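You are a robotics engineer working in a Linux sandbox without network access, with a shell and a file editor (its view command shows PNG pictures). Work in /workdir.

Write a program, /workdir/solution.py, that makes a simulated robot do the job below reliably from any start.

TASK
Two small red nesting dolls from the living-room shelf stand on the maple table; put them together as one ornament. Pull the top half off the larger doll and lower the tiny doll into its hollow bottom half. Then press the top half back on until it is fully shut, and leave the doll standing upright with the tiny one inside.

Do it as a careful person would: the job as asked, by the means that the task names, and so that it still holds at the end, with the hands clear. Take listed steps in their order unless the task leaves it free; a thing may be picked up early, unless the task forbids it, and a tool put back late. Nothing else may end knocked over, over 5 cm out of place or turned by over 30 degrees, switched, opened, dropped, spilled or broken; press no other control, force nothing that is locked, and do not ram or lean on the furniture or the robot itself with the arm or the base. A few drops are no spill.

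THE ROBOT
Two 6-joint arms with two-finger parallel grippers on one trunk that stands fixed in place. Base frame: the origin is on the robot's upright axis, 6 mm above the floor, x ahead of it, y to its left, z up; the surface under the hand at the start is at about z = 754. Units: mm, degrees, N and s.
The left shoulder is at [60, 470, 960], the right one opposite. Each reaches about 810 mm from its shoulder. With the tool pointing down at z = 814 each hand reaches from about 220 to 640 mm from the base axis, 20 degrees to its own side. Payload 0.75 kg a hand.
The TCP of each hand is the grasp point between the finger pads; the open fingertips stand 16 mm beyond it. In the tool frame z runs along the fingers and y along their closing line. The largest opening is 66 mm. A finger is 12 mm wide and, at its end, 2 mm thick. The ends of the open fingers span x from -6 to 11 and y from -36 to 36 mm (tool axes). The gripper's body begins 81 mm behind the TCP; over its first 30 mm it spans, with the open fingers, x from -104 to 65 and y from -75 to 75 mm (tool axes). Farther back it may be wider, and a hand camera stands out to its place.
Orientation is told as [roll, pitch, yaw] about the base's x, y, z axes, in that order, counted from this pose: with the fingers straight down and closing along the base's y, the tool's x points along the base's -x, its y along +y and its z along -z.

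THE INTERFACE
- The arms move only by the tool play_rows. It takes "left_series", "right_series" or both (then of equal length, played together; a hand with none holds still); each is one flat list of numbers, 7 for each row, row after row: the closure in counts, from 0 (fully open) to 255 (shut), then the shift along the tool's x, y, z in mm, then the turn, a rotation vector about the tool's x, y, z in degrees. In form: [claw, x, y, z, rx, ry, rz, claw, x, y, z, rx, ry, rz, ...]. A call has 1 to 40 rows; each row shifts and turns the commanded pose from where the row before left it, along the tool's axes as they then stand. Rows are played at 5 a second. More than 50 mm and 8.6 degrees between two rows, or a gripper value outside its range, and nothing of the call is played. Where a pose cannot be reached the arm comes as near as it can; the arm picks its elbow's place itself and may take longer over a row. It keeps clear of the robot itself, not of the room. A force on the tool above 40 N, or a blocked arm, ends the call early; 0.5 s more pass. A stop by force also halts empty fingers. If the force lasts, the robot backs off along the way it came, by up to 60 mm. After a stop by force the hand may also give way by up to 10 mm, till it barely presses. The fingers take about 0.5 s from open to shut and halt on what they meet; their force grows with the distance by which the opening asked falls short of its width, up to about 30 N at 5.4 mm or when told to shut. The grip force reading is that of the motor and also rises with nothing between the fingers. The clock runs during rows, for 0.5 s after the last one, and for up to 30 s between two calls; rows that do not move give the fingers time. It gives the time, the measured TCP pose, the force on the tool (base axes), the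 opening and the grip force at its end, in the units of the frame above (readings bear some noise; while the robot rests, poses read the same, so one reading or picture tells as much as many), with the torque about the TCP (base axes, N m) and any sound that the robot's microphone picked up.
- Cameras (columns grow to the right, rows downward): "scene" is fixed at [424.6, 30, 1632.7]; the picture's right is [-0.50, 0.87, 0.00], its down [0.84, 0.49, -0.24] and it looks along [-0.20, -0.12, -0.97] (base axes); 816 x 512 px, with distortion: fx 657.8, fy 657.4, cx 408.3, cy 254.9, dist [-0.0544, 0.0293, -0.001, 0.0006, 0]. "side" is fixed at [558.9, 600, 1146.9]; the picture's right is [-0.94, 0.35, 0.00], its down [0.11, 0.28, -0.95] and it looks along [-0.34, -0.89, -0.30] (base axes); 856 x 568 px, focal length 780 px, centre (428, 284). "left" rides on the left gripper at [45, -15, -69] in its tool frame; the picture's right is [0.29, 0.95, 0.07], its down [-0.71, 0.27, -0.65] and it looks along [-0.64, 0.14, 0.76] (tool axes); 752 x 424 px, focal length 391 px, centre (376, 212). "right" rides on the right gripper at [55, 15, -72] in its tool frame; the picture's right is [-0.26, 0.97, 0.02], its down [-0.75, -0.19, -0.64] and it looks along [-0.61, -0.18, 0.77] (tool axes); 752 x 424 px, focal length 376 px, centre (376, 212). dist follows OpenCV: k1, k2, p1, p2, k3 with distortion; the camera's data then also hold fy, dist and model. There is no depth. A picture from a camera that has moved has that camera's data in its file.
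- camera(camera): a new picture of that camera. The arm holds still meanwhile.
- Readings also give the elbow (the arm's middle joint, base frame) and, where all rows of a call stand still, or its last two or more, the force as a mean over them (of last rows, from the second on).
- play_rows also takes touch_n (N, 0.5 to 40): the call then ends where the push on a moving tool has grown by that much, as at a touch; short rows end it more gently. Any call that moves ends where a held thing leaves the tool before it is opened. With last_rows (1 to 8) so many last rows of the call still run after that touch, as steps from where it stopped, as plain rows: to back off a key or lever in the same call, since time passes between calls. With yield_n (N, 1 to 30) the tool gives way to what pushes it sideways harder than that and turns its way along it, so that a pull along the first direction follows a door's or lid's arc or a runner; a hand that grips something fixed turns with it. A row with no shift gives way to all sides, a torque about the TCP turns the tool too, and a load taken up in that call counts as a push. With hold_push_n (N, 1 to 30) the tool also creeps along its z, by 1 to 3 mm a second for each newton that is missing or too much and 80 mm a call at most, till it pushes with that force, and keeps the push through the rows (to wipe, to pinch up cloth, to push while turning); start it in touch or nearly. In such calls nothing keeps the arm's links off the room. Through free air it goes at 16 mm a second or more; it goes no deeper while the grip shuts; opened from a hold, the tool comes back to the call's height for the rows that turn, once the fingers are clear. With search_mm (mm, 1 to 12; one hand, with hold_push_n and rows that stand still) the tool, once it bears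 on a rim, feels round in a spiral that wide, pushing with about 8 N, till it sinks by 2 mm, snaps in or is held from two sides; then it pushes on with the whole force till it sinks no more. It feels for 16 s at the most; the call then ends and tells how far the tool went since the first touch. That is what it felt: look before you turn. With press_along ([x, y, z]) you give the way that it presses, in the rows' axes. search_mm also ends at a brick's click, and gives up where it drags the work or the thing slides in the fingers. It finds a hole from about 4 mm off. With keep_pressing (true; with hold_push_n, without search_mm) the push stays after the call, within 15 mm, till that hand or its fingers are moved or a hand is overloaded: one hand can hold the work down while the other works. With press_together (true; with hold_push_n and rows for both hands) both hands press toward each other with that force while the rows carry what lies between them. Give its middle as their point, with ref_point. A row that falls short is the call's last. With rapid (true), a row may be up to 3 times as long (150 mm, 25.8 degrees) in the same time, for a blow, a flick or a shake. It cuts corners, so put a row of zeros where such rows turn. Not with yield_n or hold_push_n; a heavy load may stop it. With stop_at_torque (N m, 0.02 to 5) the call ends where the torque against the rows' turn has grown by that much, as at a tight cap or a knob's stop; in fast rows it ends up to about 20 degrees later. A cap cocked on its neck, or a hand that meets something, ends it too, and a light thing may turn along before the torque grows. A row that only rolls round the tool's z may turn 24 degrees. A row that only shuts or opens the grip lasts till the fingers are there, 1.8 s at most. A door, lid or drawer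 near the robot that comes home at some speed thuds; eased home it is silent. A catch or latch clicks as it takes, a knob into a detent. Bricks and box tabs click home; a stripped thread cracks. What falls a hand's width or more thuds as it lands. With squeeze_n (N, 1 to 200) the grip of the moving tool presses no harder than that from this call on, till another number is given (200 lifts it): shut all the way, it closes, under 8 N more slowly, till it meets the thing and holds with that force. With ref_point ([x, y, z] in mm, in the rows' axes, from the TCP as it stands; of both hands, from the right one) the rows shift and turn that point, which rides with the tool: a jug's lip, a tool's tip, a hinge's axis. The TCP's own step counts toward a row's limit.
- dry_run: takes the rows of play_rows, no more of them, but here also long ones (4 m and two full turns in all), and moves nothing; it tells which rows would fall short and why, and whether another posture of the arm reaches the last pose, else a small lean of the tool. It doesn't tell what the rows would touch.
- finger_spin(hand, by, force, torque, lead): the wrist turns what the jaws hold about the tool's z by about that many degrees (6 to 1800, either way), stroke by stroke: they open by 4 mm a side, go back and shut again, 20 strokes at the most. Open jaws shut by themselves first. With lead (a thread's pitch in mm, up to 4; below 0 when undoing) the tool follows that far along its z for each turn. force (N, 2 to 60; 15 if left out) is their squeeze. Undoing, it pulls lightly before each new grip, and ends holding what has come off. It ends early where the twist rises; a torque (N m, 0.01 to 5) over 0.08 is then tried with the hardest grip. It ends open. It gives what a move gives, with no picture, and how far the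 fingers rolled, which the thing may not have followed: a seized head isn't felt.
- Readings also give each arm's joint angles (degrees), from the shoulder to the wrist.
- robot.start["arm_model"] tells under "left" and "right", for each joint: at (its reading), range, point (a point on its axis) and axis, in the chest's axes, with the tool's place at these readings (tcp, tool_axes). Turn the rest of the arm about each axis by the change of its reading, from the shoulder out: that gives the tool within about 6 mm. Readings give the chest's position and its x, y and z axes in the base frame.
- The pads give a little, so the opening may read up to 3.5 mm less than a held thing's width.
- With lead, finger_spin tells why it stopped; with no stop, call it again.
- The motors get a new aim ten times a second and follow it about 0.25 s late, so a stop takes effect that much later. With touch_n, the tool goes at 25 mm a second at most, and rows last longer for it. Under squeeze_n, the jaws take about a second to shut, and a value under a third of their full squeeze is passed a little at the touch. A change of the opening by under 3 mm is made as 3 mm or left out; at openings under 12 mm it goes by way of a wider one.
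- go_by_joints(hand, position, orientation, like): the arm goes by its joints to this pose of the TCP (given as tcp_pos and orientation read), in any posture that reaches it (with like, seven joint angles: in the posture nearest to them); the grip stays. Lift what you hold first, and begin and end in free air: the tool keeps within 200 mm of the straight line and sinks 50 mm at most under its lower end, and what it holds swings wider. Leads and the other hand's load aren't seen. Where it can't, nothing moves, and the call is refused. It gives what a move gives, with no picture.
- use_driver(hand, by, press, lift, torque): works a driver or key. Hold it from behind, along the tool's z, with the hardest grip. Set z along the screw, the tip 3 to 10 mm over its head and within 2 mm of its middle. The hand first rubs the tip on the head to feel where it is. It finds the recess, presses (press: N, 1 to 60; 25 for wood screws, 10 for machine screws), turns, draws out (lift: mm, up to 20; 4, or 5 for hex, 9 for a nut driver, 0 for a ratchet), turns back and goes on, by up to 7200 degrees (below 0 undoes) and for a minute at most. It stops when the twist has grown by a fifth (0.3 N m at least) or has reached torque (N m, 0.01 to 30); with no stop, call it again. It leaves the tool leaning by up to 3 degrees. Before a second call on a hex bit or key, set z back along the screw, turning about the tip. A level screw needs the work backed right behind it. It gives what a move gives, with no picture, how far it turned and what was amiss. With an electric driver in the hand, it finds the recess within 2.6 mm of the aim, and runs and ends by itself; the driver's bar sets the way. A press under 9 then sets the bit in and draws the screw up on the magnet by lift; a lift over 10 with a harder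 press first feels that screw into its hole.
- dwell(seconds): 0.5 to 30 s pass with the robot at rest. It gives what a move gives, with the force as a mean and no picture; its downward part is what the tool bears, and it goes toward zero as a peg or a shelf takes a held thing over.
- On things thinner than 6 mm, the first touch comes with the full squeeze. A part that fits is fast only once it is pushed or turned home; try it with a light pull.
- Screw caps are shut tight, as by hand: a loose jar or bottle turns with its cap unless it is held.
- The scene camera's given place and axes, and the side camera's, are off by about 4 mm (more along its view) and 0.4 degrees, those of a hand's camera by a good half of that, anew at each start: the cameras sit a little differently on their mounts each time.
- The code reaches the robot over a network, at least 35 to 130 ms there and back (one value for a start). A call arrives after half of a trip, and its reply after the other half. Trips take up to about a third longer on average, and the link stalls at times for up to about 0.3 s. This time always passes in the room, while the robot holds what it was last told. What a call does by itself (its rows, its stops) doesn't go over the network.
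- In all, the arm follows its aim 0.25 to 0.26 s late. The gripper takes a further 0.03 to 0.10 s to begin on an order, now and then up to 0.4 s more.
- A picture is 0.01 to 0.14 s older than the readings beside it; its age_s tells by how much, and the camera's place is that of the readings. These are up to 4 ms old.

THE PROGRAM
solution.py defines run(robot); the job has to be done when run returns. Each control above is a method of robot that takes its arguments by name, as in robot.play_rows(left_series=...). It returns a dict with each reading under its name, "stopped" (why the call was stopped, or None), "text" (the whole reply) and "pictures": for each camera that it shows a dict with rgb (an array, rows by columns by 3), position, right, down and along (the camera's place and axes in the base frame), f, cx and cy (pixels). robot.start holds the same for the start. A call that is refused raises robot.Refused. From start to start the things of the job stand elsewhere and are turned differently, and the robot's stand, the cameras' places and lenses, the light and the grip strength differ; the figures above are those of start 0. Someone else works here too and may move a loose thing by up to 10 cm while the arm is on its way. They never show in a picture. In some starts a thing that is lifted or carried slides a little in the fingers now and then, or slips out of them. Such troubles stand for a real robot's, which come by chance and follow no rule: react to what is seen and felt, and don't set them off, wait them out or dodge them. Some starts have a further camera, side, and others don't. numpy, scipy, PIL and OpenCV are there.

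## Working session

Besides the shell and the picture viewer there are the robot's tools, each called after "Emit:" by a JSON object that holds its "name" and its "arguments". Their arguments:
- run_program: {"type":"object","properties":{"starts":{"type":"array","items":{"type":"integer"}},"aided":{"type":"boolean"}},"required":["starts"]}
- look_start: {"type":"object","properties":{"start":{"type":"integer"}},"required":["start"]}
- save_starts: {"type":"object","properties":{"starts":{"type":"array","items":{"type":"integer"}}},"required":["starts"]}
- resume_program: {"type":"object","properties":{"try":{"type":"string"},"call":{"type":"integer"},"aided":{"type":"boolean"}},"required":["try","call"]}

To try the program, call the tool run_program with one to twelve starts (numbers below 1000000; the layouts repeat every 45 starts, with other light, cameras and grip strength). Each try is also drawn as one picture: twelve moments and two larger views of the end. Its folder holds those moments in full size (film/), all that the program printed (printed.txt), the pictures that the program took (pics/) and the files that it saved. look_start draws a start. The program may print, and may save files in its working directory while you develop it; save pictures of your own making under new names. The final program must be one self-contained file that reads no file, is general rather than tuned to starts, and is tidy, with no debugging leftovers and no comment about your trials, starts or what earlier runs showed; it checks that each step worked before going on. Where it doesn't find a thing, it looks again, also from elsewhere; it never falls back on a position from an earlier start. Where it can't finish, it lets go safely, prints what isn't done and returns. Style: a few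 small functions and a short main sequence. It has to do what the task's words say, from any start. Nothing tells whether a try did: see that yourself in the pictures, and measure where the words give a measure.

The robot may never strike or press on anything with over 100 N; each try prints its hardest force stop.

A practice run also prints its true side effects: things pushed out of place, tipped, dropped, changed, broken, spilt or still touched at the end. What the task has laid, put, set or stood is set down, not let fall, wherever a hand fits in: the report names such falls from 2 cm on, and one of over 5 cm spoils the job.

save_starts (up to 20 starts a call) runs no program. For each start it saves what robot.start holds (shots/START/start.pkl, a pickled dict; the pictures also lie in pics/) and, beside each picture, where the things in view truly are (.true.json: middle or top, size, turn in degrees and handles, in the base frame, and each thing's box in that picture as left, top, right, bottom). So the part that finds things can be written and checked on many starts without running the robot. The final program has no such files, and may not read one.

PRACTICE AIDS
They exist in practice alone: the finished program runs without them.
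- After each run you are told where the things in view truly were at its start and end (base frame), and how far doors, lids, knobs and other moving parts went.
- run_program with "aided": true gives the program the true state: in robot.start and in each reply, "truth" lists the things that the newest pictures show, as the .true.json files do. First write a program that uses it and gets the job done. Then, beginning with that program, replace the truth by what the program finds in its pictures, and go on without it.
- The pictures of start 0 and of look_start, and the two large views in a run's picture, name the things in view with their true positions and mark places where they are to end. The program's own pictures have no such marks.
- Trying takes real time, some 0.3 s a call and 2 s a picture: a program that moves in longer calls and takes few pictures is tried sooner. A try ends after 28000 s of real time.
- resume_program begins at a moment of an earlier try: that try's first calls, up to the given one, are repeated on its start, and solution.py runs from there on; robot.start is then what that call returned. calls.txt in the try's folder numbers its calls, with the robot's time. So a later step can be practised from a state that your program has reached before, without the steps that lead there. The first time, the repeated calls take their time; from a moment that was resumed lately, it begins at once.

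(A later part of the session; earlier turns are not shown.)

```bash
cd /workdir && cat src/3_arm.py src/4_plan.py
```

```text
# ---------------------------------------------------------------- moving

FLANGE = np.array([[0, 0, 1.0], [0, 1, 0], [-1, 0, 0]])
UPPER_ARM, FOREARM, HAND = np.array([59.55, 0, 300]), 300.0, 199.75
PAD_GIVE = 0.8  # in a light grip the opening reads so much too small
TIP = np.array([9.0, 0, 16])  # the fingertips' lower corner (tool axes)

# Per joint: the lead that its aim needs against weight and friction, and its N m per degree.
SAG = np.array([0, -0.65, 0.06, -0.1, -0.25, 0])
FRICTION = np.array([0.18, 1.3, 0.38, 0.12, 0.19, 0.15])
STIFFNESS = np.array([3.8, 2.5, 5, 0.5, 4, 1])


def attitude(heading, pitch):
    """Axes of a tool that points along a heading, so far below level, with its camera beneath."""
    return turn("ZY", [heading, pitch]) @ FLANGE


class Link:
    """The robot's controls, with its newest readings and the poses that the hands were told."""

    def __init__(self, robot, listener):
        self.robot, self.listener = robot, listener
        self.reading, self.aims = dict(robot.start), {}

    def call(self, control, **arguments):
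        try:
            reply = getattr(self.robot, control)(**arguments)
        except self.robot.Refused as refusal:
            raise Trouble(f"the robot refused: {refusal}")
        self.reading.update(reply)
        self.listener(str(reply.get("heard")))
        if reply.get("stopped"):
            self.aims = {hand: aim for hand, aim in self.aims.items()
                         if f"{hand}_series" not in arguments and f"{hand} hand" not in reply["stopped"]}
            raise Trouble(reply["stopped"])
        return reply

    def picture(self, camera):
        return self.call("camera", camera=camera)["pictures"][camera]


class Arm:
    """One arm with its gripper and camera, steered joint by joint."""

    def __init__(self, link, name):
        self.link, self.name, self.reading = link, name, link.reading
        self.side = 1 if name == "right" else -1
        self.mirror = np.array([self.side, 1, 1, self.side, 1, self.side])
        self.shoulder = np.array([60, -470.0 * self.side, 960])
        self.part = self.held = None  # what the hand holds, and its fit in the tool's axes
        self.failures = []  # places and headings at which a grip went wrong
        self.obstacles = np.zeros((0, 3))  # discs for the hand to keep clear of
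        self.claw, self.sag, self.practice = 0, SAG.copy(), np.zeros(6)
        # How the room appears shifted and tilted to this arm, whose readings are not true.
        self.bias, self.tilt = np.zeros(3), LEVEL
        self.camera_shift = self.calibrate()

    @property
    def pos(self):
        return np.array(self.reading[self.name + "_tcp_pos"])

    @property
    def axes(self):
        return turn("xyz", self.reading[self.name + "_orientation"]) * [-1, 1, -1]

    @property
    def heading(self):
        return azimuth(self.axes)

    @property
    def aim(self):
        return self.link.aims.get(self.name) or (self.pos, self.axes)

    @property
    def width(self):
        return self.reading[self.name + "_grip_width"]

    @property
    def joints(self):
        return self.ik(self.pos, self.axes, np.delete(self.reading[self.name + "_joint angles"], 2))

    @property
    def load(self):
        """Where the held part is by this arm's readings."""
        return Fit(self.held.score, self.pos + self.axes @ self.held.p, self.axes @ self.held.R)

    @load.setter
    def load(self, fit):
        self.held = Fit(fit.score, self.axes.T @ (fit.p - self.pos), self.axes.T @ fit.R)

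    @property
    def tip_height(self):
        """How far the fingertips are above the held part's base."""
        return self.held.R[:, 2] @ (TIP - self.held.p)

    @property
    def tip_depth(self):
        """How far the fingertips reach beyond the held part's axis."""
        return np.cross(self.held.R[:, 2], TIP - self.held.p)[1]

    def fk(self, q):
        q = q * self.mirror
        upper = turn("ZY", q[:2])
        fore = upper @ turn("Y", q[2] - 90)
        hand = fore @ turn("XYX", q[3:])
        return self.shoulder + upper @ UPPER_ARM + FOREARM * fore[:, 0] + HAND * hand[:, 0], hand @ FLANGE

    def ik(self, p, R, like=None):
        """Joint angles for a pose, or the outstretched arm for one that is too far off."""
        wrist, upper = p - HAND * R[:, 2] - self.shoulder, norm(UPPER_ARM)
        far = min(norm(wrist), upper + FOREARM - 0.1)
        swing, lean, crook = np.degrees(np.arctan2([wrist[1], norm(wrist[:2]), UPPER_ARM[0]],
                                                   [wrist[0], wrist[2], UPPER_ARM[2]]))
        lift = lean - crook - np.degrees(np.arccos((upper**2 + far**2 - FOREARM**2) / (2 * upper * far)))
        elbow = crook + np.degrees(np.arccos((far**2 - upper**2 - FOREARM**2) / (2 * upper * FOREARM)))
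        fore = turn("ZY", [swing, lift + elbow - 90])
        hand = Rotation.from_matrix(fore.T @ R @ FLANGE.T).as_euler("XYX", degrees=True)
        q = np.r_[swing, lift, elbow, hand] * self.mirror
        flipped = np.r_[q[:3], q[3] % 360 - 180, -q[4], q[5] % 360 - 180]
        return flipped if like is not None and norm(flipped - like) < norm(q - like) else q

    def jacobian(self):
        """The TCP's mm per degree of each joint."""
        q = self.joints
        return np.array([self.fk(q + d)[0] - self.fk(q - d)[0] for d in 0.5 * np.eye(6)]).T

    def play(self, poses, **options):
        """Plays one row for each pose."""
        for first in range(0, len(poses), 40):
            (at, axes), rows = self.aim, []
            for p, R in poses[first:first + 40]:
                shift, spin = (axes.T @ (p - at)).round(1), rotvec(axes.T @ R).round(2)
                rows += [self.claw, *shift.tolist(), *spin.tolist()]
                at, axes = at + axes @ shift, axes @ matrix(spin)
            self.link.call("play_rows", **{self.name + "_series": rows}, **options)
            self.link.aims[self.name] = at, axes

    def path(self, first, last, count):
        """Poses along a line between two postures. The hand stays level, and pitches down on the
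        way to spare the wrist a flip; where that doesn't help, it turns as its joints do."""
        swing = [self.fk(q) for q in np.linspace(first, last, count + 1)]
        line = np.linspace(swing[0][0], swing[-1][0], count + 1)
        ends = [Rotation.from_matrix(swing[k][1] @ FLANGE.T).as_euler("ZXY", degrees=True) for k in (0, -1)]
        bow = np.outer(np.sin(np.linspace(0, np.pi, count + 1)), (0, 0, 1))
        paths = [(35, list(zip(line, [R for _, R in swing])))]
        for dip in range(0, 50, 10):
            poses = list(zip(line, turn("ZXY", np.linspace(*ends, count + 1) + dip * bow) @ FLANGE))
            jump = abs(np.diff([self.ik(*pose) for pose in poses], axis=0)).max()
            paths.append((max(jump, 10) + 0.3 * dip, poses))
        return cheapest(paths)[1]

    def step(self, change, pace=10, push=0, free=True):
        """Turns the joints by `change`, at `pace` mm a row, bearing down with `push` newtons.

        Moves through free air teach it how far each joint sags."""
        q = self.joints
        lead = self.sag + FRICTION * np.tanh(change / 0.05)
        load = -push * np.degrees(self.jacobian()[2]) / 1000 / STIFFNESS
        count = int(max(norm(self.fk(q + change)[0] - self.pos) / pace, norm(change) / 6)) + 1
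        poses = self.path(q + lead + load, q + lead + load + change, count)
        if count > 4:  # on a long way the shoulder may turn back, and its friction with it
            postures = np.array([self.ik(*pose) for pose in poses])
            way = np.tanh(np.gradient(postures[:, 1]) / 0.1)
            postures[:, 1] += self.sag[1] + FRICTION[1] * way - lead[1]
            poses = [self.fk(posture) for posture in postures]
        self.play(spaced([self.aim] + poses[count == 1:]) + poses[-1:])
        if free:
            moved = abs(change) > 0.1
            self.sag += moved * (q + change - self.joints) / np.minimum(self.practice + 1, 6)
            self.sag, self.practice = np.clip(self.sag, SAG - 2, SAG + 2), self.practice + moved

    def nudge(self, shift, **options):
        """A small shift that leaves the sticky shoulder joint where it is."""
        weights = np.array([0.5, 0, 0.7, 1, 1, 0])
        J = self.jacobian() * weights
        self.step(weights * (J.T @ np.linalg.solve(J @ J.T + 0.3 * LEVEL, shift)), **options)

    def go(self, p, R, pace=30, **options):
        self.step(self.ik(p, R) - self.joints, pace, **options)

    def reach(self, p, R, within=0.9):
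        """Goes to a pose nearby and corrects until the readings agree."""
        for _ in range(10):
            if norm(p - self.pos) > 5 or norm(rotvec(R.T @ self.axes)) > 2:
                self.go(p, R, 10)
            elif norm(p - self.pos) > within:
                self.nudge(p - self.pos)
        if norm(p - self.pos) > within + 8:
            raise Trouble(f"the {self.name} hand cannot get to {p.round()}")

    def bear(self, push):
        """Stays where it is and bears down with so many newtons."""
        self.step(np.zeros(6), push=push, free=False)

    def open(self, width=66):
        self.claw = int(np.clip((66 - width) / 0.261, 0, 255))
        self.play([self.aim] * 2)

    def shut(self, force):
        self.claw = 255
        self.play([self.aim] * 2, squeeze_n=force)

    def let_go(self, by=14):
        """Opens the fingers a little and backs the hand away."""
        self.open(self.width + by)
        self.part = self.held = None
        for up, pace in ((10, 5), (25, 15)):
            self.go(self.pos - 25 * self.axes[:, 2] + up * UP, self.axes, pace)

    def calibrate(self):
        """The error in the camera's given place (tool axes), from how it sees the open fingers."""
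        view, points, normals = View(self.reading["pictures"][self.name]), [], []
        for side, corner in product((-1, 1), (0, 1, 3)):
            a, b = (FINGER[corner:corner + 2] * [1, side, 1]) @ self.axes.T + self.pos
            points.append(a + np.linspace(0.15, 0.85, 10)[:, None] * (b - a))
            normals.append(side * unit(np.cross(b - a, points[-1] - view.eye)))
        points, normals = np.vstack(points), np.vstack(normals)
        band, fits = np.zeros(len(points), bool), []
        for shift in np.outer((0, -4, 4, -8, 8), view.axes[2]):
            shift += view.slide(points + shift, normals, band, 35)
            for window in (16, 12, 8, 5, 3):
                miss, J, _ = view.edges(points + shift, normals, band, window)
                shift += robust_solve(J, miss, window, np.full(3, 0.05))
            fits.append(Fit((abs(miss) < 1.1).mean(), shift, LEVEL))
        return -self.axes.T @ best(fits).p

    def look(self):
        """A new picture from this hand, with its own fingers masked."""
        view = View(self.link.picture(self.name), self.axes @ self.camera_shift)
        finger = FINGER - [0, 33 - self.width / 2, 0]
        finger[[0, 4]] += [[1], [0.7]] * (finger[[0, 4]] - finger[[1, 3]])
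        for side in (-1, 1):
            view.hide((finger * [1, side, 1]) @ self.axes.T + self.pos)
        return view


def spaced(poses):
    """The poses after the first, with more put in where one row would be too long."""
    filled = []
    for (p0, R0), (p1, R1) in zip(poses, poses[1:]):
        spin = rotvec(R0.T @ R1)
        count = int(max(norm(p1 - p0) / 45, norm(spin) / 8)) + 1
        filled += [(p0 + t * (p1 - p0), R0 @ matrix(t * spin)) for t in np.arange(1, count + 1) / count]
    return filled


# ---------------------------------------------------------------- planning

WORKER_PITCH, HOLDER_PITCH = 44, 36
BODY_FRONT = 255  # the least x for the gripper's body near the table
HEADINGS = range(-120, 121, 5)
# Discs (distance behind the fingertips, radius) that cover a hand, and what of it is as low as
# the dolls when its tips are at the table or at the seam.
WHOLE_HAND = np.array([(0, 26), (30, 42), (75, 72), (115, 60)])
HAND_AT_TABLE = np.array([(0, 26), (30, 40), (50, 46), (100, 24)])
HAND_AT_SEAM = np.array([(0, 22), (25, 26), (60, 14), (100, 18)])
NOTHING = np.zeros((0, 3))
# Where the two arms' reaches overlap.
MEETING_PLACES = list(product((400, 450, 500), (-80, -40, 0, 40, 80)))

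# The worker is alone where the holder cannot get to the place.
Plan = namedtuple("Plan", "cost worker holder place heading holder_heading alone")


def footprint(place, heading, shape):
    return np.c_[place[:2] - shape[:, :1] * turn("z", heading)[:2, 0], shape[:, 1]]


def disc(place, radius):
    return NOTHING if place is None else np.array([[*place[:2], radius]])


def around(place, step, radii):
    """A place, and places on circles round it."""
    return [place] + [place + r * turn("z", angle)[:, 0] for angle in range(0, 360, step) for r in radii]


def crowding(a, b):
    """A cost that grows as two sets of discs come closer than 20 mm."""
    gap = (norm(a[:, None, :2] - b[:, :2], axis=2) - a[:, 2:] - b[:, 2]).min(initial=20)
    return (2 - gap / 10) ** 2


def strain_at(arm, p, R):
    """A cost that grows as a pose nears the arm's limits or the robot's body."""
    far, q = norm(p - HAND * R[:, 2] - arm.shoulder), abs(arm.ik(p, R))
    excess = np.maximum(0, [(far - 550) / 17, (far - 590) / 3, (280 - far) / 15, (25 - q[4]) / 10,
                            (q[4] - 85) / 5, (q[3] - 120) / 10, (q[5] - 150) / 5,
                            (BODY_FRONT - (p - 110 * R[:, 2])[0]) / 8])
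    return excess @ excess


def strain(arm, place, heading, pitch):
    """The cost of a grip at a place; it grows near obstacles, and where such a grip has failed."""
    R = attitude(heading, pitch)
    failed = sum(norm(place - where) < 25 and abs(heading - how) < 12 for where, how in arm.failures)
    return (strain_at(arm, place + 20 * UP - R @ TIP, R) + (heading / 100) ** 2 + 2 * failed
            + crowding(footprint(place, heading, HAND_AT_TABLE), arm.obstacles))


def easiest_heading(worker, place, things, other_hand=NOTHING, liked=None):
    """Cost and heading of the worker's best grip at a place, among things and the other hand."""
    return min((strain(worker, place, heading, WORKER_PITCH)
                + crowding(footprint(place, heading, HAND_AT_TABLE), things)
                + crowding(footprint(place, heading, WHOLE_HAND), other_hand)
                + (0 if liked is None else abs(heading - liked) / 60), heading)
               for heading in HEADINGS)


def plan_at(place, worker, holder, things):
    """The best way for the hands to face each other at a place, their cameras' views crossing."""
    plans = []
    for heading in HEADINGS:
        cost = strain(worker, place, heading, WORKER_PITCH)
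        cost += crowding(footprint(place, heading, HAND_AT_SEAM), things)
        plans.append(Plan(cost + 15, worker, holder, place, heading, heading + 180, True))
        facing = heading - 165 * worker.side
        if facing in HEADINGS:
            cost += strain(holder, place, facing, HOLDER_PITCH)
            cost += crowding(footprint(place, facing, WHOLE_HAND), things)
            plans.append(Plan(cost, worker, holder, place, heading, facing, False))
    return cheapest(plans)


def holder_hand(plan):
    return NOTHING if plan.alone else footprint(plan.place, plan.holder_heading, WHOLE_HAND)


def plan_lying(arms, place, bearing, things):
    """The best grip on a lying part whose head points to that bearing: its cost, the arm, the
    tool's heading against that bearing, and its pitch. Only from the head's side can it stand it up."""
    options = []
    for arm, swing, pitch in product(arms, (0, 180, -20, 20, -160, 160), range(42, 130, 12)):
        R = attitude(bearing + swing, pitch)
        hand = np.c_[place[:2] - np.outer((0, 40), R[:2, 2]), (24, 30)]
        cost = strain_at(arm, place + 25 * UP, R) + crowding(hand, things) + 3 * (swing % 180 > 0)
        options.append((cost + (abs(pitch - 126) / 8 if swing == 0 and pitch > 110 else 8), arm, swing, pitch))
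    return cheapest(options)


def make_plan(arms, doll, tiny):
    """Who does what, and where: at the doll's own place, unless that is cramped or out of reach."""
    plans, things = [], disc(tiny, 11)
    for place in [doll] + [np.r_[xy, doll[2]] for xy in MEETING_PLACES]:
        for worker, holder in (arms, arms[::-1]):
            fetch = easiest_heading(worker, doll, things)[0]
            cost = 0 if place is doll else 6 + fetch + (norm(place - doll) / 90) ** 2
            if all(cost < plan.cost for plan in plans):
                plan = plan_at(place, worker, holder, things)
                if tiny is not None:
                    cost += easiest_heading(worker, tiny, disc(place, 17), holder_hand(plan))[0]
                plans.append(plan._replace(cost=plan.cost + cost))
    return cheapest(plans)


def plan_in_turn(arms, cup, part, things):
    """Who does what where the worker takes a part before the holder comes to the cup."""
    plans = [plan_at(cup, worker, holder, things) for worker, holder in (arms, arms[::-1])]
    fetches = [easiest_heading(plan.worker, part, np.r_[things, disc(cup, 17)])[0] for plan in plans]
    return cheapest(plan._replace(cost=plan.cost + fetch) for plan, fetch in zip(plans, fetches))
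```

```bash
cd /workdir && cat src/5_job.py
```

```text
# ---------------------------------------------------------------- finding

USUAL_SIZE, USUAL_TABLE = 55.0, 760.0  # first guesses only; both are then measured
GOOD_FIT, FAIR_FIT = 0.6, 0.39  # scores that tell what a thing is, and where a known one is
# Poses high at an arm's own side (x, y and heading for the right one), its camera on the table.
LOOKOUTS = [(300, -280, 45), (420, -380, 90), (330, -520, -30)]


def rise(arm):
    arm.go(np.r_[arm.pos[:2], max(arm.pos[2], USUAL_TABLE + 130)], arm.axes)


def stand_by(arm, lookout=LOOKOUTS[0]):
    x, y, heading = lookout
    rise(arm)
    arm.go(np.array([x, y * arm.side, USUAL_TABLE + 230]), attitude(heading * arm.side, 90), 40)


def face(arm, place, heading):
    """Brings the open hand near a place, so that its camera shows it."""
    if strain(arm, place, heading, WORKER_PITCH) > 100:
        raise Trouble(f"the {arm.name} hand cannot reach {place.round()}")
    R = attitude(heading, 66)
    arm.open()
    arm.go(place + arm.bias + turn("z", heading) @ (-80, 0, 80) - R @ TIP, R)


class Finder:
    """Keeps track of the dolls' size and of where their parts are."""

    def __init__(self, robot):
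        self.link = Link(robot, self.listen)
        self.holder, self.worker = self.arms = [Arm(self.link, "left"), Arm(self.link, "right")]
        self.size, self.sized = USUAL_SIZE, False  # the larger doll's height
        self.parts = {DOLL, TINY}  # what there is apart from each other
        self.places, self.misses = {}, []  # where parts were last seen, and sought in vain
        self.joined = True  # whether the top is fast on the cup

    def listen(self, sounds):
        """The halves part with a pop and go home with a snap, though either may go unheard."""
        if "pop" in sounds or "snap" in sounds:
            self.joined = sounds.rfind("snap") > sounds.rfind("pop")

    def scene(self):
        view = View(self.link.picture("scene"))
        for arm in self.arms:
            arm.obstacles = np.unique(np.r_[arm.obstacles, view.books(USUAL_TABLE + 40)], axis=0)
        return view

    def views(self):
        """Pictures of the table: from the scene camera, then also from the free hands elsewhere."""
        yield self.scene()
        for lookout, arm in product(LOOKOUTS, self.arms):
            if not arm.part:
                stand_by(arm, lookout)
                yield self.scene()
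                yield arm.look()

    def unlikeness(self, part, place, diameter, within):
        """How badly a red spot suits a part, by its size and by where the part was before."""
        odd_size = ((diameter / (0.45 * part.scale * self.size) - 1) / 0.15) ** 2
        moved = norm(place - self.places.get(part, place))
        missed = sum(what is part and norm(place - where) < 20 for what, where in self.misses)
        remote = moved > within or min(norm(place - arm.shoulder) for arm in self.arms) > 800
        on_book = crowding(disc(place, 0), self.worker.obstacles) / 4
        return min(odd_size, 3) + np.sqrt(moved / 20) + 2 * missed + on_book + 9 * remote

    def survey(self, view, within=130):
        """Notes the places of the loose parts that a picture shows, and returns these parts."""
        parts = list(self.parts - {CUP} - {arm.part for arm in self.arms})
        spots = [(head - 30 * UP, diameter) for head, diameter in view.heads(USUAL_TABLE + 30)
                 if CUP not in self.parts or norm((head - self.places[CUP]) * FLAT) > 20]
        costs = np.full((len(parts), len(spots) + 2), 9.0)
        for (i, part), (rank, spot) in product(enumerate(parts), enumerate(spots)):
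            costs[i, rank] = self.unlikeness(part, *spot, within) + rank / 2
        found = {part: spots[k][0] for part, k in zip(parts, linear_sum_assignment(costs)[1]) if k < len(spots)}
        print("   survey", *[np.r_[p[:2], d].round().astype(int) for p, d in spots], *["%s %s" % (k.name[:3], v[:2].astype(int)) for k, v in found.items()])  # DEBUG
        self.places.update(found)
        return set(found)

    def find(self, *parts):
        missing = set(parts)
        for count, view in enumerate(self.views()):
            missing -= self.survey(view, min(130 + 90 * count, 400))
            if not missing:
                return
        self.misses.clear()
        raise Trouble(f"the {missing.pop().name} is nowhere to be seen")

    def see(self, arm, part, guess, doubt):
        """Finds a part with a hand's camera, searching more widely if need be."""
        view = arm.look()
        fit = view.fit(part, self.size, guess.p, guess.R, doubt)
        if fit.score < 0.5:
            fit = best([fit, view.fit(part, self.size, guess.p, guess.R, 2 * doubt)])
        if fit.score < FAIR_FIT or norm((fit.p - guess.p) * FLAT) > doubt + 15:
            raise Trouble(f"the {arm.name} camera does not show the {part.name} where it should be")
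        return fit

    def look_at(self, arm, part, place, heading):
        """Sees from close by how a part stands or lies at a place."""
        guess, rise = place + arm.bias, 18 if arm.bias.any() else 40 * part.scale
        face(arm, place, heading)
        if part is self.worker.part:
            return self.see(arm, part, Fit(0, guess, arm.tilt), 40)
        view = arm.look()
        fits = [view.fit(part, self.size, guess, arm.tilt, 45, rise)]
        if fits[0].score < 0.75:
            for bearing in range(0, 360, 30):
                R = arm.tilt @ turn("ZY", [bearing, part.lying])
                length = (part.high - part.low - 0.2) * R[:, 2] * FLAT
                p = guess + part.scale * self.size * (0.3 * UP - length)
                fits.append(view.fit(part, self.size, p, R, 40, rise))
        fit = best([fits[0]._replace(score=fits[0].score + 0.05)] + fits[1:])
        if fit.score < GOOD_FIT:
            self.misses.append((part, place))
            raise Trouble(f"the {part.name} is not where it was")
        if stands(fit.R) and norm((fit.p - guess) * FLAT) > 40:
            self.places[part], arm.bias = np.r_[fit.p[:2], USUAL_TABLE], arm.bias * UP
            raise Trouble(f"the {part.name} has been moved")
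        return fit


# ---------------------------------------------------------------- taking and setting down

# A point of the tool is put so high on a part's axis; R is the tool's axes in the part's.
Grip = namedtuple("Grip", "point height R")
# The stages of closing in: the hand's offset (tool axes) and lean, its tolerance, the fit's doubt.
APPROACH = [((12, 0, -45), 13, 4, 20), ((-2, 0, -4), 0, 2, 10)] + 3 * [((0, 0, 0), 0, 0.9, 5)]
SQUEEZE = {DOLL: 200, TOP: 200, CUP: 200, TINY: 18}


def grip_pose(fit, grip, offset=(0, 0, 0), lean=0):
    R = fit.R @ grip.R @ turn("y", lean)
    return raised(fit, grip.height).p + R @ np.subtract(offset, grip.point), R


class Handler(Finder):
    """Takes parts, carries them and stands them on the table."""

    above_seam = 2.5  # where the worker grips the larger doll

    def close_in(self, arm, part, fit, grip, stages):
        """Brings the open fingers round a part, looking anew at each stage, and shuts them lightly."""
        cramped = arm is self.worker and norm(self.holder.pos - fit.p) < 45  # by the holder's fingers
        arm.open(BELLY * part.scale * self.size + (7 if cramped else 17))
        for offset, lean, within, doubt in stages:
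            arm.reach(*grip_pose(fit, grip, offset, lean), within)
            fit = self.see(arm, part, fit, doubt)
            if norm(grip_pose(fit, grip)[0] - arm.pos) < 1.3:
                break
        arm.shut(8)
        return fit

    def measure(self, arm, fit, R):
        """Gauges the larger doll's belly between the fingers' pads, since a picture has no scale."""
        for _ in range(3):
            fit = self.close_in(arm, DOLL, fit, Grip((4, 0, 10), 0.33 * self.size, R), APPROACH[2 * self.sized:3])
            change = (arm.width + PAD_GIVE) / BELLY - self.size
            print("   caliper", arm.name, arm.width, "H %.1f" % (self.size + change))  # DEBUG
            if abs(change) > 10:
                break
            self.size, self.sized = self.size + change, True
            arm.open(BELLY * self.size + 17)
            fit = self.see(arm, DOLL, fit, 15)
            if abs(change) < 1.4:
                return fit
        self.size, self.sized = USUAL_SIZE, False
        raise Trouble("the fingers have missed the larger doll")

    def grasp(self, arm, part, fit, grip, stages):
        fit = self.close_in(arm, part, fit, grip, stages)
        print('   light', part.name, '%.1f' % (arm.width + PAD_GIVE - BELLY * part.scale * self.size))  # DEBUG
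        if not -3.5 < arm.width + PAD_GIVE - BELLY * part.scale * self.size < 3:
            raise Trouble(f"the {arm.name} hand has no good hold of the {part.name}")
        arm.shut(SQUEEZE[part])
        arm.part, arm.load = part, fit

    def grip_for(self, arm, part, heading):
        """The grip on a standing part: the holder's below the seam, the worker's above it."""
        if arm is self.holder:
            return Grip(TIP + (0.6, 0, -1.5), 0.3 * self.size - 10.3, attitude(heading, HOLDER_PITCH))
        heights = {DOLL: SEAM * self.size + self.above_seam, TOP: 3.5, TINY: 0.47 * TINY.scale * self.size}
        return Grip(TIP + (1, 0, -1), heights[part], attitude(heading, WORKER_PITCH))

    def take(self, arm, part, place, heading):
        fit, stages = self.look_at(arm, part, place, heading), APPROACH
        self.require_standing(arm, part, fit)
        arm.failures.append((place, heading))
        if not self.sized:
            fit, stages = self.measure(arm, fit, attitude(heading, WORKER_PITCH)), APPROACH[2:]
        self.grasp(arm, part, fit, self.grip_for(arm, part, heading), stages)
        arm.bias, arm.tilt = arm.load.p - place, arm.load.R
        arm.failures.pop()

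    def check_load(self, view):
        """Sees how the worker's load now sits in the fingers."""
        arm = self.worker
        fit = view.fit(arm.part, self.size, arm.load.p, arm.load.R, 8)
        if fit.score < 0.48:
            leans = [matrix(lean) @ arm.load.R for lean in around(np.zeros(3), 45, [9])]
            fit = best(view.fit(arm.part, self.size, arm.load.p, R, 8) for R in leans)
            if fit.score < GOOD_FIT:
                raise Trouble(f"the {arm.part.name} has slid in the {arm.name} hand")
        arm.load = fit
        print("      . held", arm.held.p, np.degrees(np.cross(UP, attitude(0, WORKER_PITCH) @ arm.held.R[:, 2]))[:2], arm.width)  # DEBUG
        return fit

    def upright(self, place, heading):
        """The worker's pose that holds its load upright at a place, leaning by 8 degrees at most."""
        arm = self.worker
        R = arm.tilt @ attitude(heading, WORKER_PITCH)
        lean = np.degrees(np.cross(R @ arm.held.R[:, 2], arm.tilt[:, 2]))
        R = matrix(lean * 8 / max(norm(lean), 8)) @ R
        return place - R @ arm.held.p, R

    def carry(self, place, heading, lift):
        """Lifts the worker's load and brings it over a place as this arm reads it."""
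        arm = self.worker
        arm.reach(arm.pos + (place[2] + lift - arm.load.p[2]) * UP, arm.axes, 4)
        arm.go(*self.upright(place + lift * UP, heading), 20)

    def lower(self, p, R):
        """Lowers the worker toward a pose until the table bears its load."""
        arm = self.worker
        arm.reach(p + 10 * UP, R, 3)
        for depth in range(-2, 17, 3):
            arm.go(p - depth * UP, R, 3, free=False)
            if arm.pos[2] > p[2] - depth + 2.5:
                return arm.bear(0)
        raise Trouble(f"there is no table under the {arm.part.name}")

    def set_down(self, place, heading):
        """Carries the worker's load to a place and stands it there."""
        arm = self.worker
        self.carry(place + arm.bias, heading, 58 if arm.part is DOLL else 48)
        with suppress(Trouble):
            self.check_load(arm.look())
        self.lower(*self.upright(place + arm.bias, heading))
        self.places[arm.part], arm.bias = place, arm.load.p - place

    def others(self, *parts):
        """Discs for all parts but these."""
        return np.vstack([NOTHING] + [disc(self.places[part], 17 * part.scale) for part in self.parts - set(parts)])

    def require_standing(self, arm, part, fit):
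        """Where a part lies, begins to stand it up and has the step start over."""
        if stands(fit.R):
            return
        fit = fit._replace(p=fit.p - arm.bias)
        if self.holder.part and norm(self.holder.pos - fit.p) < 300:
            self.holder.let_go()
        free = [arm for arm in self.arms if not arm.part]
        for arm in free:
            stand_by(arm)
        self.stand_up(free, part, fit)
        raise Trouble(f"the {part.name} had fallen over")

    def stand_up(self, arms, part, fit):
        """Grips a lying part from its head's side and stands it up. Where no arm gets round to that
        side, turns it on the table so that one does."""
        height, bearing = 7 if part is TOP else 0.38 * part.scale * self.size, azimuth(fit.R)
        place, things = np.r_[raised(fit, height).p[:2], USUAL_TABLE], self.others(part)
        _, arm, swing, pitch = plan_lying(arms, place, bearing, things)
        print("   lying %.1f" % _, arm.name, swing, pitch, "azimuth", bearing)  # DEBUG
        self.worker, self.holder, view = arm, self.arms[arm is self.arms[0]], self.scene()
        grip = Grip((4, 0, 9), height, turn("y", -part.lying) @ attitude(swing, pitch))
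        fit = Fit(0, fit.p + arm.bias, arm.tilt @ turn("ZY", [bearing, part.lying]))
        p, R = grip_pose(fit, grip, (25, 0, -110))
        arm.go(p + 70 * UP, R)
        self.grasp(arm, part, fit, grip, [((25, 0, -110), 0, 6, 40), ((12, 0, -45), 0, 4, 20)] + APPROACH[1:])
        rest, lay = arm.pos, arm.axes
        arm.reach(rest + 45 * UP, lay, 4)
        spots = [(view.clutter(spot) + norm(spot - place) / 100, spot) for spot in around(place, 45, [70])]
        if swing == 0 and pitch > 110:
            _, spot = cheapest((cost + easiest_heading(arm, spot, things)[0], spot) for cost, spot in spots)
            self.set_down(spot, easiest_heading(arm, spot, things)[1])
        else:
            options = []
            for (cost, spot), by in product(spots, range(-150, 151, 20)):
                pose = rest + spot - place, turn("z", by) @ lay
                later = plan_lying(arms, spot, bearing + by, things)[0]
                options.append((cost + strain_at(arm, *pose) + abs(by) / 100 + later, *pose))
            _, p, R = cheapest(options)
            arm.go(p + 45 * UP, R, 15)
            self.lower(p, R)
        arm.let_go()


# ---------------------------------------------------------------- the job

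class Job(Handler):
    """The steps of the job. Each can be begun again after trouble."""

    def __init__(self, robot):
        super().__init__(robot)
        self.plan = self.home = self.home_heading = self.top_heading = None
        self.cup = None  # the bottom half as the worker sees it
< truncated lines 299-352 >
...rker.load = TOP, raised(worker.load, SEAM * self.size)
        with suppress(Trouble):
            self.check_load(worker.look())
        self.cup = raised(worker.load, -SEAM * self.size)._replace(R=worker.tilt)

    def fetch(self, part, liked):
        """Has the worker take a part. If that is awkward, the holder first leaves the cup."""
        self.find(part)
        place = self.places[part]
        plan = plan_in_turn(self.arms, self.places[CUP], place, self.others(CUP, part))
        if self.holder.part and self.heading_for(part, place)[0] > plan.cost + 2:
            self.holder.let_go()
        if not self.holder.part:
            for arm in self.arms:
                stand_by(arm)
            self.adopt(plan)
        self.take(self.worker, part, place, self.heading_for(part, place, liked)[1])
        if not self.holder.part:
            self.cup = Fit(0, plan.place + self.worker.bias, self.worker.tilt)
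            if not plan.alone:
                self.carry(self.cup.p - turn("z", plan.heading) @ (70, 0, 0), plan.heading, 48)
                self.take(self.holder, CUP, plan.place, plan.holder_heading)

    def watch(self):
        """A picture of the cup and its fit in it: from the holder if it is there, else from the worker."""
        arm, cup, doubt = (self.holder, self.holder.load, 8) if self.holder.part else (self.worker, self.cup, 20)
        view = arm.look()
        fit = view.refine(CUP, self.size, cup.p, cup.R)
        if fit.score < GOOD_FIT:
            fit = view.fit(CUP, self.size, cup.p, cup.R, doubt)
        return view, best([cup._replace(score=FAIR_FIT), fit])

    def tiny_in_cup(self):
        view, cup = self.watch()
        return view.shows_head(raised(cup, SEAM * self.size + 7).p)

    def sightings(self, doubt):
        """For each hand's camera that shows them: its view, the worker's load and the cup."""
        part, near = self.worker.part, self.worker.look()
        load = self.check_load(near)
        near.hide(outline(near.eye, part, self.size, load.p, load.R)[0])
        cup = near.fit(CUP, self.size, self.cup.p, self.cup.R, doubt)
        sightings = [(near, load, cup)]
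        if self.holder.part:
            far, far_cup = self.watch()
            if far_cup.score > GOOD_FIT:
                self.holder.load = far_cup
            across, gap = far_cup.R @ self.cup.R.T, load.p - (cup if cup.score > FAIR_FIT else self.cup).p
            sightings.append((far, far.fit(part, self.size, far_cup.p + across @ gap, across @ load.R, 5), far_cup))
        for _, a, b in (sightings * 2)[:2]: DBG.append(" ".join(map(str, (b.R.T @ (a.p - raised(b, SEAM * self.size).p), rotvec(b.R.T @ a.R)[:2].round().astype(int), "%.2f %.2f" % (a.score, b.score)))))  # DEBUG
        sightings = [(view, *fits) for view, *fits in sightings if all(fit.score > FAIR_FIT for fit in fits)]
        if not sightings:
            raise Trouble(f"neither hand sees the {part.name} at the bottom half")
        return sightings

    def offset(self, doubt=10):
        """How far the base of the worker's load is from the middle of the cup's seam.

        Each camera counts mostly across its line of sight; the last estimate fills in the rest."""
        seam, sightings = SEAM * self.size, self.sightings(doubt)
        weights = LEVEL * (2.2 / doubt) ** 2
        total = weights @ self.cup.R.T @ (self.worker.load.p - raised(self.cup, seam).p)
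        for view, load, cup in sightings:
            sight = cup.R.T @ unit(load.p - view.eye)
            weight = LEVEL - 0.98 * np.outer(sight, sight)
            weights += weight
            total += weight @ cup.R.T @ (load.p - raised(cup, seam).p)
        offset = np.linalg.solve(weights, total)
        print("    H", DBG[-1], "W", DBG[-2], "=", offset, _truth(_TR[0]))  # DEBUG
        self.cup = raised(self.cup._replace(p=self.worker.load.p - self.cup.R @ offset), -seam)
        return offset

    def over_cup(self, height):
        return self.upright(raised(self.cup, SEAM * self.size + height).p, self.plan.heading)

    def bring(self, height):
        """Carries the worker's load to the cup and then over it, so far above the seam."""
        arm = self.worker
        before, arm.tilt = turn("z", self.plan.holder_heading) @ (48, 0, 0), self.cup.R
        self.carry(self.cup.p + before, self.plan.heading, SEAM * self.size + 20)
        arm.reach(arm.pos + max(height - self.offset(25)[2], 0) * UP, arm.axes, 3)
        arm.reach(*self.over_cup(height), 2)
        self.places[arm.part] = self.plan.place

    def hover(self, height, within):
        """Centres the worker's load over the cup, its base so far above the seam."""
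        for attempt in range(10):
            if norm((self.offset() - height * UP) * [1, 1, 0.5]) < within + attempt / 12:
                return
            self.worker.reach(*self.over_cup(height), 0.7 * within)
        raise Trouble(f"the {self.worker.part.name} could not be centred over the bottom half")

    def pull(self):
        """Draws the halves apart, harder and harder, until they are seen to part or the grip slides."""
        arm = self.worker
        seat, R, width = arm.pos, arm.axes, arm.width
        for force in range(0, 30, 4):
            self.holder.bear(force / 2)
            arm.go(seat + 12 * UP, R, 4, push=-force, free=False)
            if force:
                self.holder.bear(0)
            if self.offset()[2] > 4:
                self.joined = False
                return
            if self.joined and arm.width < width - 1.8:
                break
        arm.bear(0)
        raise Trouble("the top did not come off")

    def pry(self):
        """With one hand: eases the fingertips down onto the cup's rim, where they hold the cup back
        as the top is pulled. It lifts only a little at a time, since the cup may cling and then fall."""
        arm = self.worker
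        for _ in range(3):
            print("   pried depth %.1f" % arm.tip_depth)  # DEBUG
            if not (1.2 < arm.tip_depth < 3.6 and arm.tip_height < 3.8):
                self.regrip(2.5)
        seam, gap = arm.load.p, 0
        for force in np.linspace(11, 22, 18):
            p, R = self.upright(seam, self.plan.heading)
            if self.joined:
                arm.go(p, R, 3, push=force, free=False)
            arm.go(p + (gap + 1.5) * UP, R, free=False)
            gap = max(self.offset()[2], 0)
            print("   pried", int(force), self.joined, "%.1f g%d" % (arm.tip_height, gap))  # DEBUG
            if gap > 4:
                self.joined = False
                return
            if self.joined and arm.tip_height < -0.7:
                break
        arm.go(p, R, 3, free=False)
        raise Trouble("the top did not come off")

    def regrip(self, height):
        arm = self.worker
        grip = self.grip_for(arm, TOP, self.plan.heading)._replace(height=height)
        self.grasp(arm, TOP, arm.load._replace(R=arm.tilt), grip, APPROACH[2:])
        self.check_load(arm.look())

    def press(self, least):
        """Presses the top down, harder and harder, until it snaps, or from the least force on
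        until it looks shut or proves to sit on the lip. Tells how far off it ended."""
        arm, miss = self.worker, np.zeros(3)
        for force in range(0, 26, 5):
            arm.bear(force)
            if not self.joined:
                miss = self.offset()
            if self.joined or force >= least and not 0.7 < miss[2] < LIP * self.size - 0.5:
                break
        arm.bear(0)
        if not self.joined and arm.tip_height < 1.5:
            self.regrip(3.5)
        return miss

    def top_on_cup(self):
        return norm(self.worker.load.p - raised(self.cup, SEAM * self.size).p) < 5

    def holds_fast(self):
        """Lifts the top a little. Tells whether the cup comes with it."""
        seat, R, rest = self.worker.pos, self.worker.axes, self.cup.p
        for lift in (5, 10):
            self.worker.reach(seat + lift * UP, R, 1.5)
            if self.offset()[2] > 2.5:
                return False
        print("   lifted %.1f" % (self.cup.p - rest)[2], _truth(_TR[0]))  # DEBUG
        self.lower(seat, R)
        return (self.cup.p - rest)[2] > 5

    def open_doll(self):
        self.hold_halves()
        if self.plan.alone:
            self.pry()
        else:
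            self.pull()
        self.note_halves(apart=True)
        self.top_heading = self.put_aside()
        self.worker.let_go()

    def sink(self):
        """Lowers the tiny doll as far into the cup as the fingers allow. Tells whether it went in."""
        arm = self.worker
        room = arm.tip_height - LIP * self.size - 3
        arm.reach(*self.over_cup(0), 1.5)
        p, R = self.over_cup(-room)
        arm.go(p, R, 3, free=False)
        print("   sink room %.1f short %.1f" % (room, arm.pos[2] - p[2]))  # DEBUG
        self.holder.look()  # DEBUG
        return arm.pos[2] - p[2] < room - 3

    def nest_tiny(self):
        self.fetch(TINY, self.plan.heading)
        self.bring(18)
        for _ in range(4):
            self.hover(8, 1.5)
            if self.sink():
                self.worker.let_go(7)  # any wider, its fingers would meet the holder's
                self.nested = self.tiny_in_cup()
                break
            self.worker.reach(*self.over_cup(12), 2)
        if not self.nested:
            raise Trouble("the tiny doll is not in the bottom half")
        self.note_halves(apart=True)

    def close_doll(self):
        if TOP in self.parts:
            self.fetch(TOP, self.top_heading)
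            self.bring(24)
            self.hover(21, 2.5)
            self.hover(9, 2.5)
        else:
            self.hold_halves()
        if self.holder.part:  # the holder only watches, or its fingers would take the worker's push
            self.holder.open(BELLY * self.size + 15)
        descent = -4.5 * UP
        for least_force in range(15, 26):
            if self.joined or self.top_on_cup() and self.holds_fast():
                self.joined = True
                return self.note_halves(apart=False)
            self.hover(LIP * self.size + 2.5, 0.8)
            self.worker.nudge(descent, free=False)
            descent[:2] = np.clip(descent[:2] - 0.4 * self.press(least_force)[:2], -1.5, 1.5)
        raise Trouble("the top does not go on")

    def take_over(self):
        """The holder lets go of the shut doll; with the top, the worker now has all of it."""
        if self.holder.part:
            self.holder.open(BELLY * self.size + 15)
        if self.worker.part is TOP:
            self.worker.part, self.worker.load = DOLL, raised(self.worker.load, -SEAM * self.size)
            self.worker.bear(0)
        if self.holder.part:
            self.holder.let_go()

    def carry_home(self):
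        stand_by(self.holder)
        self.set_down(self.home, self.heading_for(DOLL, self.home, self.home_heading)[1])

    def leave_standing(self):
        """Leaves the shut doll where it stood, sees that it is upright and clears the hands."""
        arm = self.worker
        self.take_over()
        if not arm.part:
            self.find(DOLL)
        place = self.places[DOLL]
        if norm(place - self.home) > 25:
            if not arm.part:
                self.take(arm, DOLL, place, self.heading_for(DOLL, place)[1])
            self.carry_home()
        arm.let_go()
        heading = self.heading_for(DOLL, self.places[DOLL], arm.heading)[1]
        self.require_standing(arm, DOLL, self.look_at(arm, DOLL, self.places[DOLL], heading))
        for arm in self.arms:
            stand_by(arm)
        if not self.joined:
            raise Trouble("the top has come loose again")

    def free_worker(self):
        """Sets down the worker's load, if it has not been lost, and clears the free hands."""
        arm = self.worker
        if not self.holder.part:
            self.holder.let_go()
            stand_by(self.holder)
        if arm.part is TINY or arm.part is TOP and not self.top_on_cup():
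            self.note_halves(apart=True)
            self.put_aside()
        elif arm.part is DOLL and (arm.load.p - arm.bias)[2] > USUAL_TABLE + 8:
            self.carry_home()
        arm.look()  # DEBUG
        arm.let_go()
        stand_by(arm)

    def take_stock(self, afresh):
        """Sees what is on or in the cup. The holder keeps it only where that helps."""
        part = CUP if CUP in self.parts else DOLL
        place = self.places[part]
        if not self.holder.part:
            face(self.worker, place, self.heading_for(part, place)[1])
            self.cup = Fit(0, place + self.worker.bias, self.worker.tilt)
        view, cup = self.watch()
        here = {what for what in self.parts if norm((self.places[what] - place) * FLAT) < 25}
        top = view.fit(TOP, self.size, raised(cup, SEAM * self.size + 1).p, cup.R, 5, rise=6)
        covered = top.score > 0.5 and bool(here & {TOP, DOLL})
        if not covered and TINY in here:
            self.nested = self.tiny_in_cup()
        self.note_halves(apart=not covered)
        if not self.holder.part:
            stand_by(self.worker)
        elif afresh or covered or cup.score <= FAIR_FIT:
            self.holder.let_go()
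            stand_by(self.holder)
        else:
            self.holder.shut(SQUEEZE[CUP])

    def recover(self, afresh):
        """After trouble: frees the worker and finds out how far the job has got."""
        for arm in self.arms:
            arm.practice[:] = 0
            if arm.part and arm.width < 8:
                self.places[arm.part] = np.r_[(arm.load.p - arm.bias)[:2], USUAL_TABLE]
                arm.part = None
        if self.joined:
            self.note_halves(apart=False)
            self.take_over()
        try:
            self.free_worker()
        except Trouble:
            if self.holder.part:  # it may be in the worker's way
                self.holder.let_go()
            raise
        if not self.joined:
            self.take_stock(afresh)


def run(robot):
    job = Job(robot)
    for attempt in range(10):
        try:
            if attempt:
                job.recover(afresh=attempt % 3 == 0)
            if DOLL in job.parts and not job.nested:
                job.open_doll()
            if not job.nested:
                job.nest_tiny()
            if not job.joined:
                job.close_doll()
            job.leave_standing()
            print("Done: the doll stands shut, with the tiny one inside.")
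            return
        except Exception as trouble:
            print(f"Trouble: {trouble}")
            if not isinstance(trouble, Trouble): print("BUG", _tb.format_exc())  # DEBUG
    for _ in range(3):
        with suppress(Exception):
            job.recover(afresh=True)
            break
    print("Not done:", "the tiny doll is not inside the larger one." if not job.nested else
          "the top is not shut." if not job.joined else "the doll was not seen standing in its place.")
```

```bash
cd /workdir && sed -n 292,356p src/5_job.py; ./L 79.140
```

```text
class Job(Handler):
    """The steps of the job. Each can be begun again after trouble."""

    def __init__(self, robot):
        super().__init__(robot)
        self.plan = self.home = self.home_heading = self.top_heading = None
        self.cup = None  # the bottom half as the worker sees it
        self.nested = False

    def note_halves(self, apart):
        if DOLL in self.parts:
            self.places[TOP] = self.places[CUP] = self.places.get(DOLL)
        else:
            self.places[DOLL] = self.places[CUP]
        self.parts = ({TOP, CUP} if apart else {DOLL}) | (set() if self.nested else {TINY})

    def heading_for(self, part, place, liked=None):
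        other_hand = holder_hand(self.plan) if self.holder.part else NOTHING
        return easiest_heading(self.worker, place, self.others(part), other_hand, liked)

    def adopt(self, plan):
        self.plan, self.worker, self.holder = plan, plan.worker, plan.holder

    def put_aside(self):
        """Stands the worker's load on a free spot that is out of both hands' ways."""
        part, plan, view = self.worker.part, self.plan, self.scene()
        self.survey(view)
        ways = [footprint(plan.place, plan.heading, HAND_AT_SEAM)]
        for other in self.parts - {part, CUP}:
            heading = self.heading_for(other, self.places[other], plan.heading)[1]
            ways += [footprint(self.places[other], heading, HAND_AT_TABLE), disc(self.places[other], 30)]
        options = []
        for spot in around(self.home, 30, (60, 90)):
            cost, heading = self.heading_for(part, spot, plan.heading)
            cost += crowding(disc(spot, 17), np.vstack(ways)) + view.clutter(spot) + norm(spot - self.home) / 100
            options.append((cost, heading, spot))
        _, heading, spot = cheapest(options)
        self.set_down(spot, heading)
        return heading

    def hold_halves(self):
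        """Has the worker grip the top where it sits on the cup, and the holder the cup."""
        self.find(*self.parts)
        place, was_joined = self.places[DOLL], self.joined
        self.adopt(make_plan(self.arms, place, None if self.nested else self.places[TINY]))
        plan, worker, holder = self.plan, self.worker, self.holder
        heading = plan.heading if plan.place is place else self.heading_for(DOLL, place)[1]
        self.take(worker, DOLL, place, heading)
        if self.home is None:
            self.home, self.home_heading = place, heading
        if was_joined and not self.joined:
            self.above_seam += 1.5
            raise Trouble("the fingers have gripped the seam")
        if plan.place is not place:
            self.set_down(plan.place, plan.heading)
        if not plan.alone:
            self.take(holder, DOLL, plan.place, plan.holder_heading)
            holder.part = CUP
            with suppress(Trouble):
                holder.load = self.see(holder, DOLL, holder.load, 5)
        worker.part, worker.load = TOP, raised(worker.load, SEAM * self.size)
        with suppress(Trouble):
            self.check_load(worker.look())
        self.cup = raised(worker.load, -SEAM * self.size)._replace(R=worker.tilt)

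 > find tiny doll larger doll
 survey [448 91 26] [364 52 18] [683 -49 20] [664 -78 20] [535 -61 20] tin [364 51] lar [448 91]
 plan 1.4 right [448.4 91.2 760.0] 80 -85
 > take right larger doll [448.4 91.2 760.0] 80
 caliper right 32.7 H 58.4
 caliper right 33.3 H 59.4
 light larger doll -1.0
 took H 59.4 w 32.0 bias [-9.0 2.2 1.3]
 > take left larger doll [448.4 91.2 760.0] -85
 light larger doll 0.4
 HEARD pop 78.8
 took H 59.4 w 33.0 bias [-7.3 -7.2 8.4]
 > pull
 H [-0.0 0.4 12.8] [1 0] 0.84 0.79 W [-0.2 -0.9 13.4] [-1 0] 0.81 0.65 = [0.1 0.1 12.9] sec[443,93,780]/0 sma[366,51,785]/0 top[443,92,821]/0
 survey [366 51 16] [684 -49 20] [664 -78 19] [535 -61 19] tin [365 51]
 > set_down [493.4 13.3 760.0] 80
 > carry [484.4 15.5 761.3] 80 48
 > find tiny doll
 survey [364 51 18] [483 19 26] [683 -49 21] [663 -78 20] top [482 19] tin [364 51]
 > take right tiny doll [364.3 51.4 760.0] 85
 light tiny doll -2.0
 took H 59.4 w 19.1 bias [-3.0 2.4 2.3]
 > bring 18
 > carry [442.8 44.7 761.7] 80 46.8
 H [0.2 -53.2 18.0] [-3 -1] 0.82 0.85 W [4.7 -51.7 19.3] [-2 -1] 0.78 0.72 = [2.0 -55.2 19.7] sec[443,93,780]/0 sma[446,43,830]/2 top[489,16,782]/0
 > hover 8 1.5
 H [1.1 4.2 14.7] [0 0] 0.80 0.85 W [0.7 6.4 13.6] [0 1] 0.76 0.81 = [0.5 4.5 14.6] sec[443,93,780]/0 sma[444,97,826]/0 top[489,16,782]/0
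 H [-0.4 -2.1 8.6] [-1 -1] 0.68 0.84 W [-0.9 1.3 7.3] [0 2] 0.79 0.74 = [-1.1 0.1 8.1] sec[443,93,780]/0 sma[442,92,820]/1 top[489,16,782]/0
 sink room 13.2 short 0.0
 head 0.17
 > find top half
 survey [683 -49 20] [664 -79 20]
 survey [482 20 29] [684 -49 20] [663 -79 20] [535 -61 20] [467 -420 33] top [481 20]
 > take right top half [481.6 20.1 760.0] 80
 light top half -1.0
 took H 59.4 w 32.0 bias [2.7 -2.4 1.9]
 > bring 24
 > carry [443.5 46.2 760.7] 80 46.8
Trouble: stopped in row 7 (right hand): the held thing left the tool; the commanded pose is now the measured one
 > recover
 > find top half
 survey [476 -15 21] [684 -49 20] [664 -79 20] [535 -61 19] top [475 -15]
 > take right top half [475.9 -15.2 760.0] 80
 > stand_up top half
 lying 0.0 right 0 126 azimuth -91.82128643482578
 light top half -1.0
 > set_down [477.2 -68.9 760.0] 0
 > carry [479.9 -71.2 761.9] 0 48
Trouble: the right hand cannot get to [478.0 -71.0 788.0]
 > recover
 survey [663 -79 21] [683 -49 21]
 > set_down [388.4 91.2 760.0] 35
 > carry [391.1 88.9 761.9] 35 48
Trouble: stopped in row 4 (right hand): the held thing left the tool; the commanded pose is now the measured one
 > recover
 > find top half
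 survey [684 -49 20] [664 -79 20] [469 34 19] [535 -61 20] top [469 34]
 > take right top half [469.4 34.1 760.0] 80
 > stand_up top half
 lying 13.1 left 0 78 azimuth -26.061244067983914
 light top half -5.6
Trouble: the left hand has no good hold of the top half
 > recover
 > find top half
 survey [468 30 20] [684 -49 20] [664 -79 19] [535 -61 19] top [468 30]
 > take right top half [468.2 30.3 760.0] 80
 > stand_up top half
 lying 10.7 left 0 78 azimuth -19.83190073117238
 light top half -0.6
Trouble: the top half had fallen over
 > recover
 > find top half
 survey [664 -79 20] [684 -49 20] [395 24 19] [535 -61 19] top [394 23]
 > take left top half [394.9 23.5 760.0] 25
 > stand_up top half
 lying 3.1 right 0 126 azimuth -73.3051732519186
 light top half -1.0
 > set_down [464.5 8.3 760.0] 0
 > carry [467.2 5.9 761.9] 0 48
Trouble: the top half had fallen over
 > recover
 > find top half
 survey [466 8 30] [684 -49 20] [664 -79 20] [535 -61 19] top [465 8]
 > take left top half [465.6 8.3 760.0] 10
 light top half -1.3
 took H 59.4 w 31.7 bias [15.4 4.1 5.6]
 > carry [457.7 165.0 765.6] -85 48
 > take right bottom half [448.4 91.2 760.0] 80
 light bottom half 0.0
 took H 59.4 w 33.0 bias [-10.6 5.7 2.1]
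 > bring 24
 > carry [472.2 142.6 765.6] -85 46.8
 H [30.8 61.6 20.8] [-1 0] 0.57 0.80 W [35.2 56.3 21.3] [1 2] 0.90 0.70 = [32.5 63.0 22.5] sec[443,93,780]/0 sma[443,92,789]/0 top[473,148,829]/2
 > hover 21 2.5
 H [-0.9 -5.8 20.6] [0 1] 0.73 0.80 W [-2.7 -7.0 21.0] [2 2] 0.95 0.67 = [-2.0 -7.0 20.6] sec[443,93,780]/0 sma[443,92,789]/0 top[441,85,828]/3
 H [0.0 2.5 20.9] [2 2] 0.76 0.79 W [-0.4 2.1 21.8] [5 4] 0.90 0.71 = [-0.2 1.6 21.1] sec[443,93,780]/0 sma[443,92,789]/0 top[442,94,829]/4
 > hover 9 2.5
 H [0.2 2.7 20.9] [2 1] 0.76 0.82 W [-0.3 1.9 21.5] [5 2] 0.90 0.69 = [-0.2 1.5 20.9] sec[443,93,780]/0 sma[443,92,789]/0 top[442,94,829]/4
 H [-0.3 5.5 7.5] [-1 1] 0.72 0.78 W [-1.6 6.4 10.4] [1 2] 0.89 0.66 = [-0.9 2.7 8.0] sec[443,93,780]/0 sma[443,92,789]/0 top[442,95,816]/3
 H [-0.2 4.1 7.4] [-1 0] 0.66 0.80 W [-1.3 3.4 9.4] [2 3] 0.91 0.64 = [-0.9 1.3 7.8] sec[443,93,780]/0 sma[443,92,789]/0 top[442,94,816]/3
 > hover 5.6 0.8
 H [-0.4 3.1 7.6] [-1 0] 0.73 0.78 W [-0.8 2.4 8.8] [3 3] 0.95 0.72 = [-0.7 1.5 7.9] sec[443,93,780]/0 sma[443,92,789]/0 top[442,94,816]/3
 H [-1.3 0.8 4.6] [-1 1] 0.65 0.77 W [-1.0 1.0 5.4] [3 4] 0.87 0.70 = [-1.1 0.7 4.9] sec[443,93,780]/0 sma[443,92,789]/0 top[442,92,813]/4
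 H [-0.5 0.4 5.8] [-1 2] 0.66 0.75 W [-0.2 0.5 6.7] [2 5] 0.92 0.76 = [-0.3 0.2 6.2] sec[443,93,780]/0 sma[443,92,789]/0 top[443,92,814]/4
 > press 15
 H [-0.6 0.6 1.5] [0 2] 0.74 0.69 W [-0.1 1.0 2.1] [3 5] 0.87 0.76 = [-0.3 0.9 1.7] sec[443,94,780]/0 sma[443,92,789]/0 top[443,93,810]/4
 H [-1.3 -1.0 0.7] [-1 -1] 0.68 0.76 W [-0.1 2.1 2.2] [0 4] 0.86 0.68 = [-0.2 1.3 1.3] sec[442,94,780]/0 sma[443,93,789]/0 top[442,94,809]/1
 H [-1.1 -0.2 0.4] [-2 -2] 0.62 0.73 W [-0.5 2.7 1.4] [-1 0] 0.88 0.67 = [-0.3 1.7 0.7] sec[442,95,780]/0 sma[442,93,789]/0 top[442,95,809]/1
 HEARD snap 715.5
Done: the doll stands shut,with the tiny one inside.
```

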